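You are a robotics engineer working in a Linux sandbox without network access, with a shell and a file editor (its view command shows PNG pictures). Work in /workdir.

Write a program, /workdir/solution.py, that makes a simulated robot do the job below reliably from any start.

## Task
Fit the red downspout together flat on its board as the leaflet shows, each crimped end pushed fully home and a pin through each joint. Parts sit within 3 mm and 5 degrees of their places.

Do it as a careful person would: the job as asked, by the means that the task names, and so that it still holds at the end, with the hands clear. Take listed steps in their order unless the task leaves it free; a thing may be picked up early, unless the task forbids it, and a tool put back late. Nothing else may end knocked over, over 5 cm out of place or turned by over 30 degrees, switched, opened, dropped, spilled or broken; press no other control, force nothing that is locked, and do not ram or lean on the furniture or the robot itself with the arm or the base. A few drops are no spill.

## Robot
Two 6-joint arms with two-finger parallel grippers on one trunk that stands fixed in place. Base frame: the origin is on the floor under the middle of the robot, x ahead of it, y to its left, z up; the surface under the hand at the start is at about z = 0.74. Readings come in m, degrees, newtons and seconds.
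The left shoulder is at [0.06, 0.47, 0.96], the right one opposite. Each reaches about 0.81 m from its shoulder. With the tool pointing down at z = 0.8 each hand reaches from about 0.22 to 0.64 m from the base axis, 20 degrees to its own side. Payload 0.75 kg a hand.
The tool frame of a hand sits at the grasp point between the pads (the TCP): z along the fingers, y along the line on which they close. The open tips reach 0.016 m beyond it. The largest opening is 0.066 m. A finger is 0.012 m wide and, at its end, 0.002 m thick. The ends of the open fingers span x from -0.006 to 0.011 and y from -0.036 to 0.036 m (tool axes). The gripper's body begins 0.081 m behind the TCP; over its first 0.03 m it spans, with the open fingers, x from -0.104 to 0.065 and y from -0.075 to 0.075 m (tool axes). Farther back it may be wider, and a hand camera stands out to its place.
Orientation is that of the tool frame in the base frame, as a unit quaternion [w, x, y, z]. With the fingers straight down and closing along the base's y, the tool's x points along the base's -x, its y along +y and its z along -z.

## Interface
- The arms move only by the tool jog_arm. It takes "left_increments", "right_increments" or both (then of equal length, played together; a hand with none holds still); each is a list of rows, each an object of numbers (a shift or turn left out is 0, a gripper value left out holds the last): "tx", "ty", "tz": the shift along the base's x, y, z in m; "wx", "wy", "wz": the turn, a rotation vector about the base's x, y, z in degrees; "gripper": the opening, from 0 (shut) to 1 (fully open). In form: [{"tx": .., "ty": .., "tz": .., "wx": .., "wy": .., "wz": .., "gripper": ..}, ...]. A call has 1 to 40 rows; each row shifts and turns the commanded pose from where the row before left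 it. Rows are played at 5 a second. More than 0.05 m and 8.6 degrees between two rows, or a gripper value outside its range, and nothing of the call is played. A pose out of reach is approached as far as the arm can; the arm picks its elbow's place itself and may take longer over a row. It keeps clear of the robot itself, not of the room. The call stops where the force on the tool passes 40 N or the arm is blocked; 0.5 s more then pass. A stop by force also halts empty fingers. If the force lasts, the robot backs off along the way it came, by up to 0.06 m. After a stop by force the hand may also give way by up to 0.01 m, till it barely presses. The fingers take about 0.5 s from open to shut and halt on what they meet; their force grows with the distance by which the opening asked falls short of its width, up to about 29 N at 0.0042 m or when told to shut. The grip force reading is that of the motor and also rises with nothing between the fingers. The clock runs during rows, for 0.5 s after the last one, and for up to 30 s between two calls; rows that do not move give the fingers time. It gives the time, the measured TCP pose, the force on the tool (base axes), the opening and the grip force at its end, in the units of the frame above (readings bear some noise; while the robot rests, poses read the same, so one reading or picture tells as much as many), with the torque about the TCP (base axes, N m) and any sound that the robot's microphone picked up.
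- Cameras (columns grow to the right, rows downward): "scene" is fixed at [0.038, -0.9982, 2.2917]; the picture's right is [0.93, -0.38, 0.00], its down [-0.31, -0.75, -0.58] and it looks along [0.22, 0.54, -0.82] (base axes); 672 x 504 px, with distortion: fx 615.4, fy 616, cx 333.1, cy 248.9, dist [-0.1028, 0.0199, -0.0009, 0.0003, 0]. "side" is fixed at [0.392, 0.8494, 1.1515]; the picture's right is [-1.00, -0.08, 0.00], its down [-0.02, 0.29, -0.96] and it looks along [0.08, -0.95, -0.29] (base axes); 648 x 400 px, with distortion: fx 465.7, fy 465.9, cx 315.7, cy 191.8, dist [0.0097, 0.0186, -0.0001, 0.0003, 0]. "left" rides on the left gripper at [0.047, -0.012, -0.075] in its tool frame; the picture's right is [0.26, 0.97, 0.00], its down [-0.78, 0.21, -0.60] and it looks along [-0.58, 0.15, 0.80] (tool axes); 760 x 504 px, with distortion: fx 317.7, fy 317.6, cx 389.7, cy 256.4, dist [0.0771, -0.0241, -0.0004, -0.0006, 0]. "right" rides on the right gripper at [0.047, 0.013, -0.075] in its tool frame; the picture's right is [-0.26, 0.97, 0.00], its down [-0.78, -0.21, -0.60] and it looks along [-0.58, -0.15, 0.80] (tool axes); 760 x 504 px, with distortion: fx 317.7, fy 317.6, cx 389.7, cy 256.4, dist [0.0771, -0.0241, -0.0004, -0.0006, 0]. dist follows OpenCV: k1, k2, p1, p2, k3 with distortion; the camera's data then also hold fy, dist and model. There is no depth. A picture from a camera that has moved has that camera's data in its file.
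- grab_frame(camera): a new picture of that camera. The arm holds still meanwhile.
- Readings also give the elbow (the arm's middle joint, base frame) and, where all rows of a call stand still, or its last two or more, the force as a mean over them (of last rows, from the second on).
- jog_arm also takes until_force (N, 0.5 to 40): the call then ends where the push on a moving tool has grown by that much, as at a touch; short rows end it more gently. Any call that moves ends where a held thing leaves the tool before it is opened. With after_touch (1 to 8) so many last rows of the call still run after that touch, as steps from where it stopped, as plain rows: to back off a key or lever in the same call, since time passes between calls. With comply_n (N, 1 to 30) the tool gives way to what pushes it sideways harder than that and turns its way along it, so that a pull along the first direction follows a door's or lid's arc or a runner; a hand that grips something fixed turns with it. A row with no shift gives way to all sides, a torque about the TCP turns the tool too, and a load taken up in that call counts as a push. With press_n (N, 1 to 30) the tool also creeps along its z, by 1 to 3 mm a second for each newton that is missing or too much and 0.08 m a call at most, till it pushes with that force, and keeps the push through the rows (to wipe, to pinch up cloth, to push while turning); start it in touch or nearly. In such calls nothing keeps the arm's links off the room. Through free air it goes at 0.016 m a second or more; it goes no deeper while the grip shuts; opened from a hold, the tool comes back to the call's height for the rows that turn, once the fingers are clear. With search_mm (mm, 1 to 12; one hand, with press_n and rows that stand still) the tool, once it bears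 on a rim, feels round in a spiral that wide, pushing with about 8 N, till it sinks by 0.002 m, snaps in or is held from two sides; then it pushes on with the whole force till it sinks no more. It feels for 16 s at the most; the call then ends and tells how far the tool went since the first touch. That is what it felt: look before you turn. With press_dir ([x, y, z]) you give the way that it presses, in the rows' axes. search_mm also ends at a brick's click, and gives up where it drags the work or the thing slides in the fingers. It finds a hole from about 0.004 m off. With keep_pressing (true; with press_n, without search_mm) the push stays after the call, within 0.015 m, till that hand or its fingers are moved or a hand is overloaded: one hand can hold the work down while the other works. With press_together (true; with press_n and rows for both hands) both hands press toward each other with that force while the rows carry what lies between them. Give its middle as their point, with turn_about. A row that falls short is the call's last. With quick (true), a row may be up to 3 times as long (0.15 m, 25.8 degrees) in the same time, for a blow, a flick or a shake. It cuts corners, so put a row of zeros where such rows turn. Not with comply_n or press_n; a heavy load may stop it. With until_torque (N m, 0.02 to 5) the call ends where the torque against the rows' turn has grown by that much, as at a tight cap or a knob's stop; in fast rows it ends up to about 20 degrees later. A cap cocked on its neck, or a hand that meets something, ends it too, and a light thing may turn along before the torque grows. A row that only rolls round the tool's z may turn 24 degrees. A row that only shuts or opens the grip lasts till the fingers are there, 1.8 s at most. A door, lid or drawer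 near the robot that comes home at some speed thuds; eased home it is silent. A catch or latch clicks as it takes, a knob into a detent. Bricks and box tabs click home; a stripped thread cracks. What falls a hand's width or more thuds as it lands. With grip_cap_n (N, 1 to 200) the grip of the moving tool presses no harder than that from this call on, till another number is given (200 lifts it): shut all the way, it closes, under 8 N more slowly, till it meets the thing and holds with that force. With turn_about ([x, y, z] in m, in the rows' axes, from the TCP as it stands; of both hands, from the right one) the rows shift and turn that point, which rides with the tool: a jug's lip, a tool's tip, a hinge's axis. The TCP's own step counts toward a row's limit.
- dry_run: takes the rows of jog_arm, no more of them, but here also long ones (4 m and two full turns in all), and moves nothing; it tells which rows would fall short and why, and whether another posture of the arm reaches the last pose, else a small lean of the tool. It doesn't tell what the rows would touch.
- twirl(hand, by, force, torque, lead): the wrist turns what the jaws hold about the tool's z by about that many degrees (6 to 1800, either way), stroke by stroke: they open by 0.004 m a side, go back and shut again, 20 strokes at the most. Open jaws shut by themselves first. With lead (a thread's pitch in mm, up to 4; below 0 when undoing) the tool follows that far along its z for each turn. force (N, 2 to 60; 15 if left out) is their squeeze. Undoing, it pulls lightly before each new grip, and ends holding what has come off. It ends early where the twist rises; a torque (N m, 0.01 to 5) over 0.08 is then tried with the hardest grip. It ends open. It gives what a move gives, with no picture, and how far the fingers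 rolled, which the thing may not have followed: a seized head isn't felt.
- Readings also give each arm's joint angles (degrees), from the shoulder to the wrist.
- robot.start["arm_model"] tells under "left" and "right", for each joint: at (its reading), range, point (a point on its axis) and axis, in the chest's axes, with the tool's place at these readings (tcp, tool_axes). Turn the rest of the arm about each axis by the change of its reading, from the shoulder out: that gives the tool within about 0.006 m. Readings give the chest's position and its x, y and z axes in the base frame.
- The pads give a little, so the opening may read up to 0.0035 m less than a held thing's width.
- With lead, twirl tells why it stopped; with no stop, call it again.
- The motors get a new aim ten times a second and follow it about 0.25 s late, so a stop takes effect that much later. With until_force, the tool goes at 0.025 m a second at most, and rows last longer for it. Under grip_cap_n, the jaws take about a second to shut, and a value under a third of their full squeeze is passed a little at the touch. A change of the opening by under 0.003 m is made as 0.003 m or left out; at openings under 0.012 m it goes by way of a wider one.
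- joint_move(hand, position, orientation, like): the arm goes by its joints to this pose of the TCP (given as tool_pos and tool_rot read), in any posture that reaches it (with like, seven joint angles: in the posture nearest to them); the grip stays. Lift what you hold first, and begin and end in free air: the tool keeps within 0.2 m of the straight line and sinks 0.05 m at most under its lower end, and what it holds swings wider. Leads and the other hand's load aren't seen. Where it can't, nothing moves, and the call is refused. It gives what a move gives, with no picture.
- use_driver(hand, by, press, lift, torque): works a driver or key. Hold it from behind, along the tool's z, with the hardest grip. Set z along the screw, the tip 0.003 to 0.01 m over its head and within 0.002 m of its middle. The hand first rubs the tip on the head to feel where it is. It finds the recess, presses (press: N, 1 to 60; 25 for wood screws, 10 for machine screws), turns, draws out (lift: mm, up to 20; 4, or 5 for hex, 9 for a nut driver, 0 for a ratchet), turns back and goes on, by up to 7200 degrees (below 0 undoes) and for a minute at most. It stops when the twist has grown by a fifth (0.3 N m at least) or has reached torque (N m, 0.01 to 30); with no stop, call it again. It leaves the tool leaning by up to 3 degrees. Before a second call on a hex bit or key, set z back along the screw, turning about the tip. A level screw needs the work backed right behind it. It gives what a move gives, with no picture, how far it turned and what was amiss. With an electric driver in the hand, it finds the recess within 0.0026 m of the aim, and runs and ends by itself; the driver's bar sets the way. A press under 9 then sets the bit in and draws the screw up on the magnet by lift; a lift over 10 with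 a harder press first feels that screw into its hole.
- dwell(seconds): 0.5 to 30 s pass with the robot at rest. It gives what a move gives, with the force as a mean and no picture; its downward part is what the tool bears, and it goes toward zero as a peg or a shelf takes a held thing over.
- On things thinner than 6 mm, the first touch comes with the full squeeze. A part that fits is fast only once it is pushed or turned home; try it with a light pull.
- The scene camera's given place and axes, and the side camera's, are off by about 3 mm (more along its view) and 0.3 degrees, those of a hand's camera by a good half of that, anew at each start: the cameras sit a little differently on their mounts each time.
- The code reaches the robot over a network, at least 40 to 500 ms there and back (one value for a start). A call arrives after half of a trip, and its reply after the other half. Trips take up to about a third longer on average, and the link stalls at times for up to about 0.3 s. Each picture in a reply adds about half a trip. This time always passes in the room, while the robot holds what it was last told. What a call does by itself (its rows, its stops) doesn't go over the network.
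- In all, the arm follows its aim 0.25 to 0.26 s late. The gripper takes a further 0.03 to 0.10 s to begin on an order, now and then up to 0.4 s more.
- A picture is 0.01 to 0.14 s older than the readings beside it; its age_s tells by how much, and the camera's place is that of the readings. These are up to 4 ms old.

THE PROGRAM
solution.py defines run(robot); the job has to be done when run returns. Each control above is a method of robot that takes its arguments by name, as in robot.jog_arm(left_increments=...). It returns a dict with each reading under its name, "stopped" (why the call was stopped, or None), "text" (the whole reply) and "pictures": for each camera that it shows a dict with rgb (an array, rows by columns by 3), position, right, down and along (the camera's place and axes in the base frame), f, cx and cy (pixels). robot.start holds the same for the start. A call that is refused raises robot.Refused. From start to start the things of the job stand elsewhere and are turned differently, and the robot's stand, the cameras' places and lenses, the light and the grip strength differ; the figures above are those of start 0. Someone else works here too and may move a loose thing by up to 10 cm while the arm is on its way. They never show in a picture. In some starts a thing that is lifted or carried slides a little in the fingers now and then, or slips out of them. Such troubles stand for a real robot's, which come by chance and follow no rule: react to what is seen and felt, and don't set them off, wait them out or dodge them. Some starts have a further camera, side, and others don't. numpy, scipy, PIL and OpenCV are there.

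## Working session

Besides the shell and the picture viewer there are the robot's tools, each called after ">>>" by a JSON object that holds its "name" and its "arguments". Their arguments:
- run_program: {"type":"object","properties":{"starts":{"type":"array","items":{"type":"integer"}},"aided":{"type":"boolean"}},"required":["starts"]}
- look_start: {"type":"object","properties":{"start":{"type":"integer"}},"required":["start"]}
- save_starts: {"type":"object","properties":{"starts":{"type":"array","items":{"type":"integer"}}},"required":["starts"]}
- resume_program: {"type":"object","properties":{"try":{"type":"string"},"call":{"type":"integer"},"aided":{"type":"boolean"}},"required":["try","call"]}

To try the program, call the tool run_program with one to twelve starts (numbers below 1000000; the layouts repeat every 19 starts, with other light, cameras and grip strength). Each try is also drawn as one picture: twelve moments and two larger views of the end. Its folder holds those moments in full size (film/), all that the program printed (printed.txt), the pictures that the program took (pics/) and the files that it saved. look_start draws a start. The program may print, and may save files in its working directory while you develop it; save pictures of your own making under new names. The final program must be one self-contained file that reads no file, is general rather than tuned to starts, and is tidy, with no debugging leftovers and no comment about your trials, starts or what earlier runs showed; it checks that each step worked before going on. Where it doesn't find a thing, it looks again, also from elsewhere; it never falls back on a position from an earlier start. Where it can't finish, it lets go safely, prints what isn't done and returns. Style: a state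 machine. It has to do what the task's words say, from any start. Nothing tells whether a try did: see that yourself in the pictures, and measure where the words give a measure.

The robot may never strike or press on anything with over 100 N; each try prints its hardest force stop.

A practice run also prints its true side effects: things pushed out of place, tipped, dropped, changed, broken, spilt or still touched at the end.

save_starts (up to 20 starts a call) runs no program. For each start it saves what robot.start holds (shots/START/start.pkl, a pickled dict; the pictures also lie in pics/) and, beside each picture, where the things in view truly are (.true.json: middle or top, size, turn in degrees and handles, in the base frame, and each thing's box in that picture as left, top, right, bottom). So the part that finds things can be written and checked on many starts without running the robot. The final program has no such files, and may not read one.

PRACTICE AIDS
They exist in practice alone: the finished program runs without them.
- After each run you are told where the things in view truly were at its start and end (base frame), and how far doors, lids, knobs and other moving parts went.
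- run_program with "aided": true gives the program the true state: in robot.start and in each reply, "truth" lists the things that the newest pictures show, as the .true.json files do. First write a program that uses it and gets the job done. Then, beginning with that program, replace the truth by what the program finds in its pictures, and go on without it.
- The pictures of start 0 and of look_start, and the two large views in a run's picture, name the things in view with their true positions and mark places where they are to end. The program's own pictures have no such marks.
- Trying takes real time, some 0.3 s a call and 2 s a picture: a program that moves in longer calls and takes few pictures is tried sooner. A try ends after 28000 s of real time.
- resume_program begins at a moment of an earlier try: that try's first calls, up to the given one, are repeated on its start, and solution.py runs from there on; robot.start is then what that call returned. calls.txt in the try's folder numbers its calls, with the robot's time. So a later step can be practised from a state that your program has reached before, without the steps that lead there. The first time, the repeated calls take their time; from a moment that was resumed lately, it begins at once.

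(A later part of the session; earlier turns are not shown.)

View /workdir/tmp/a.png

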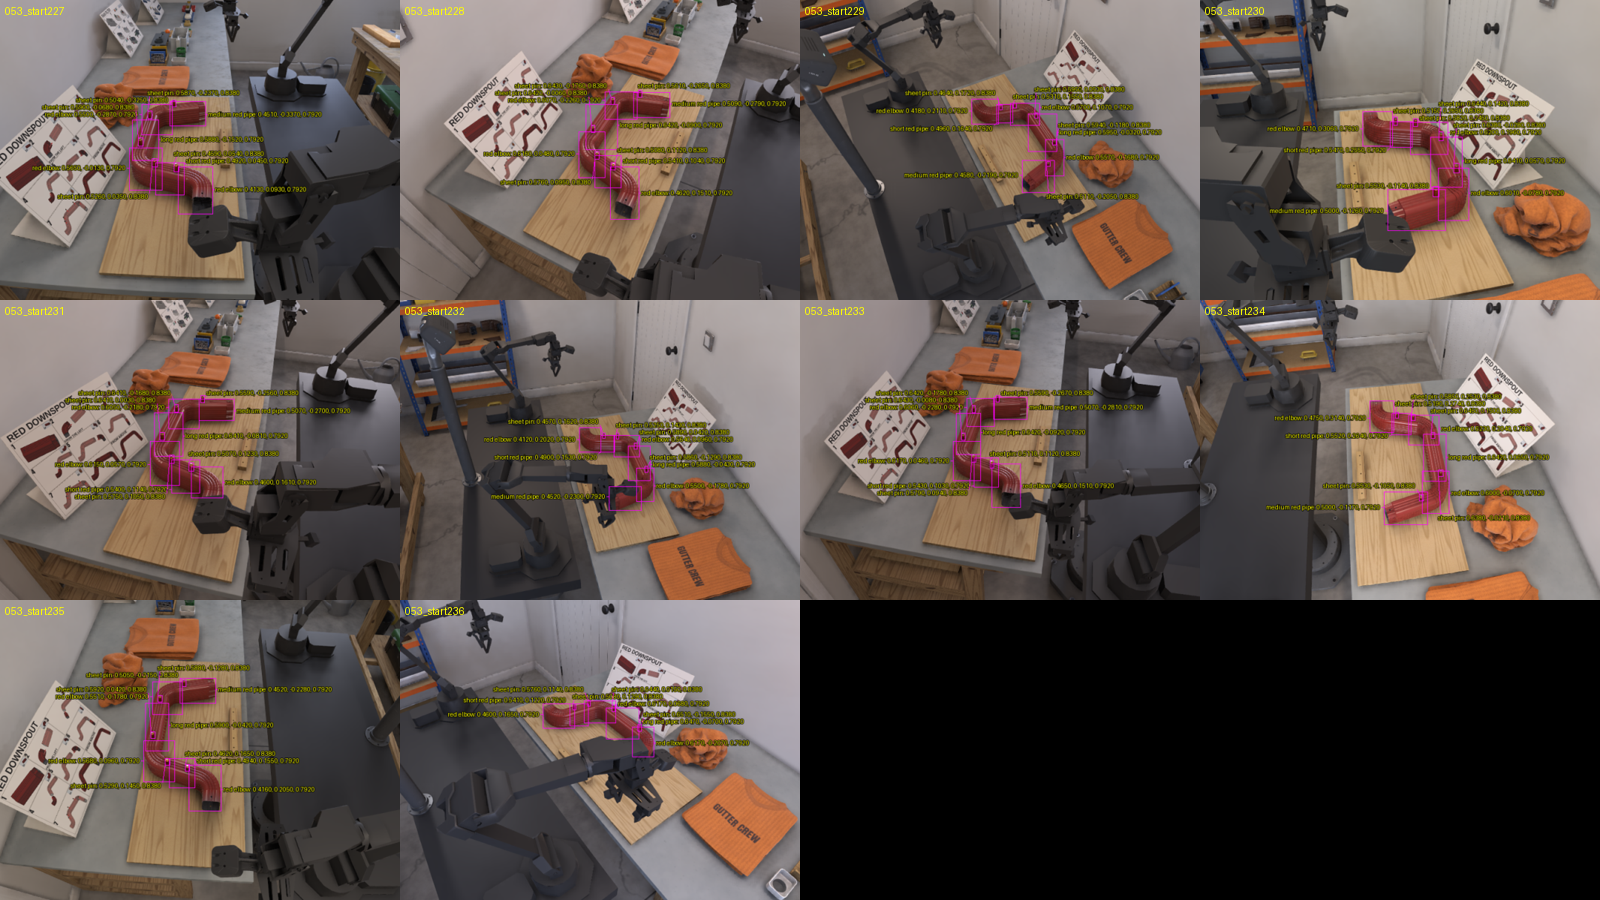

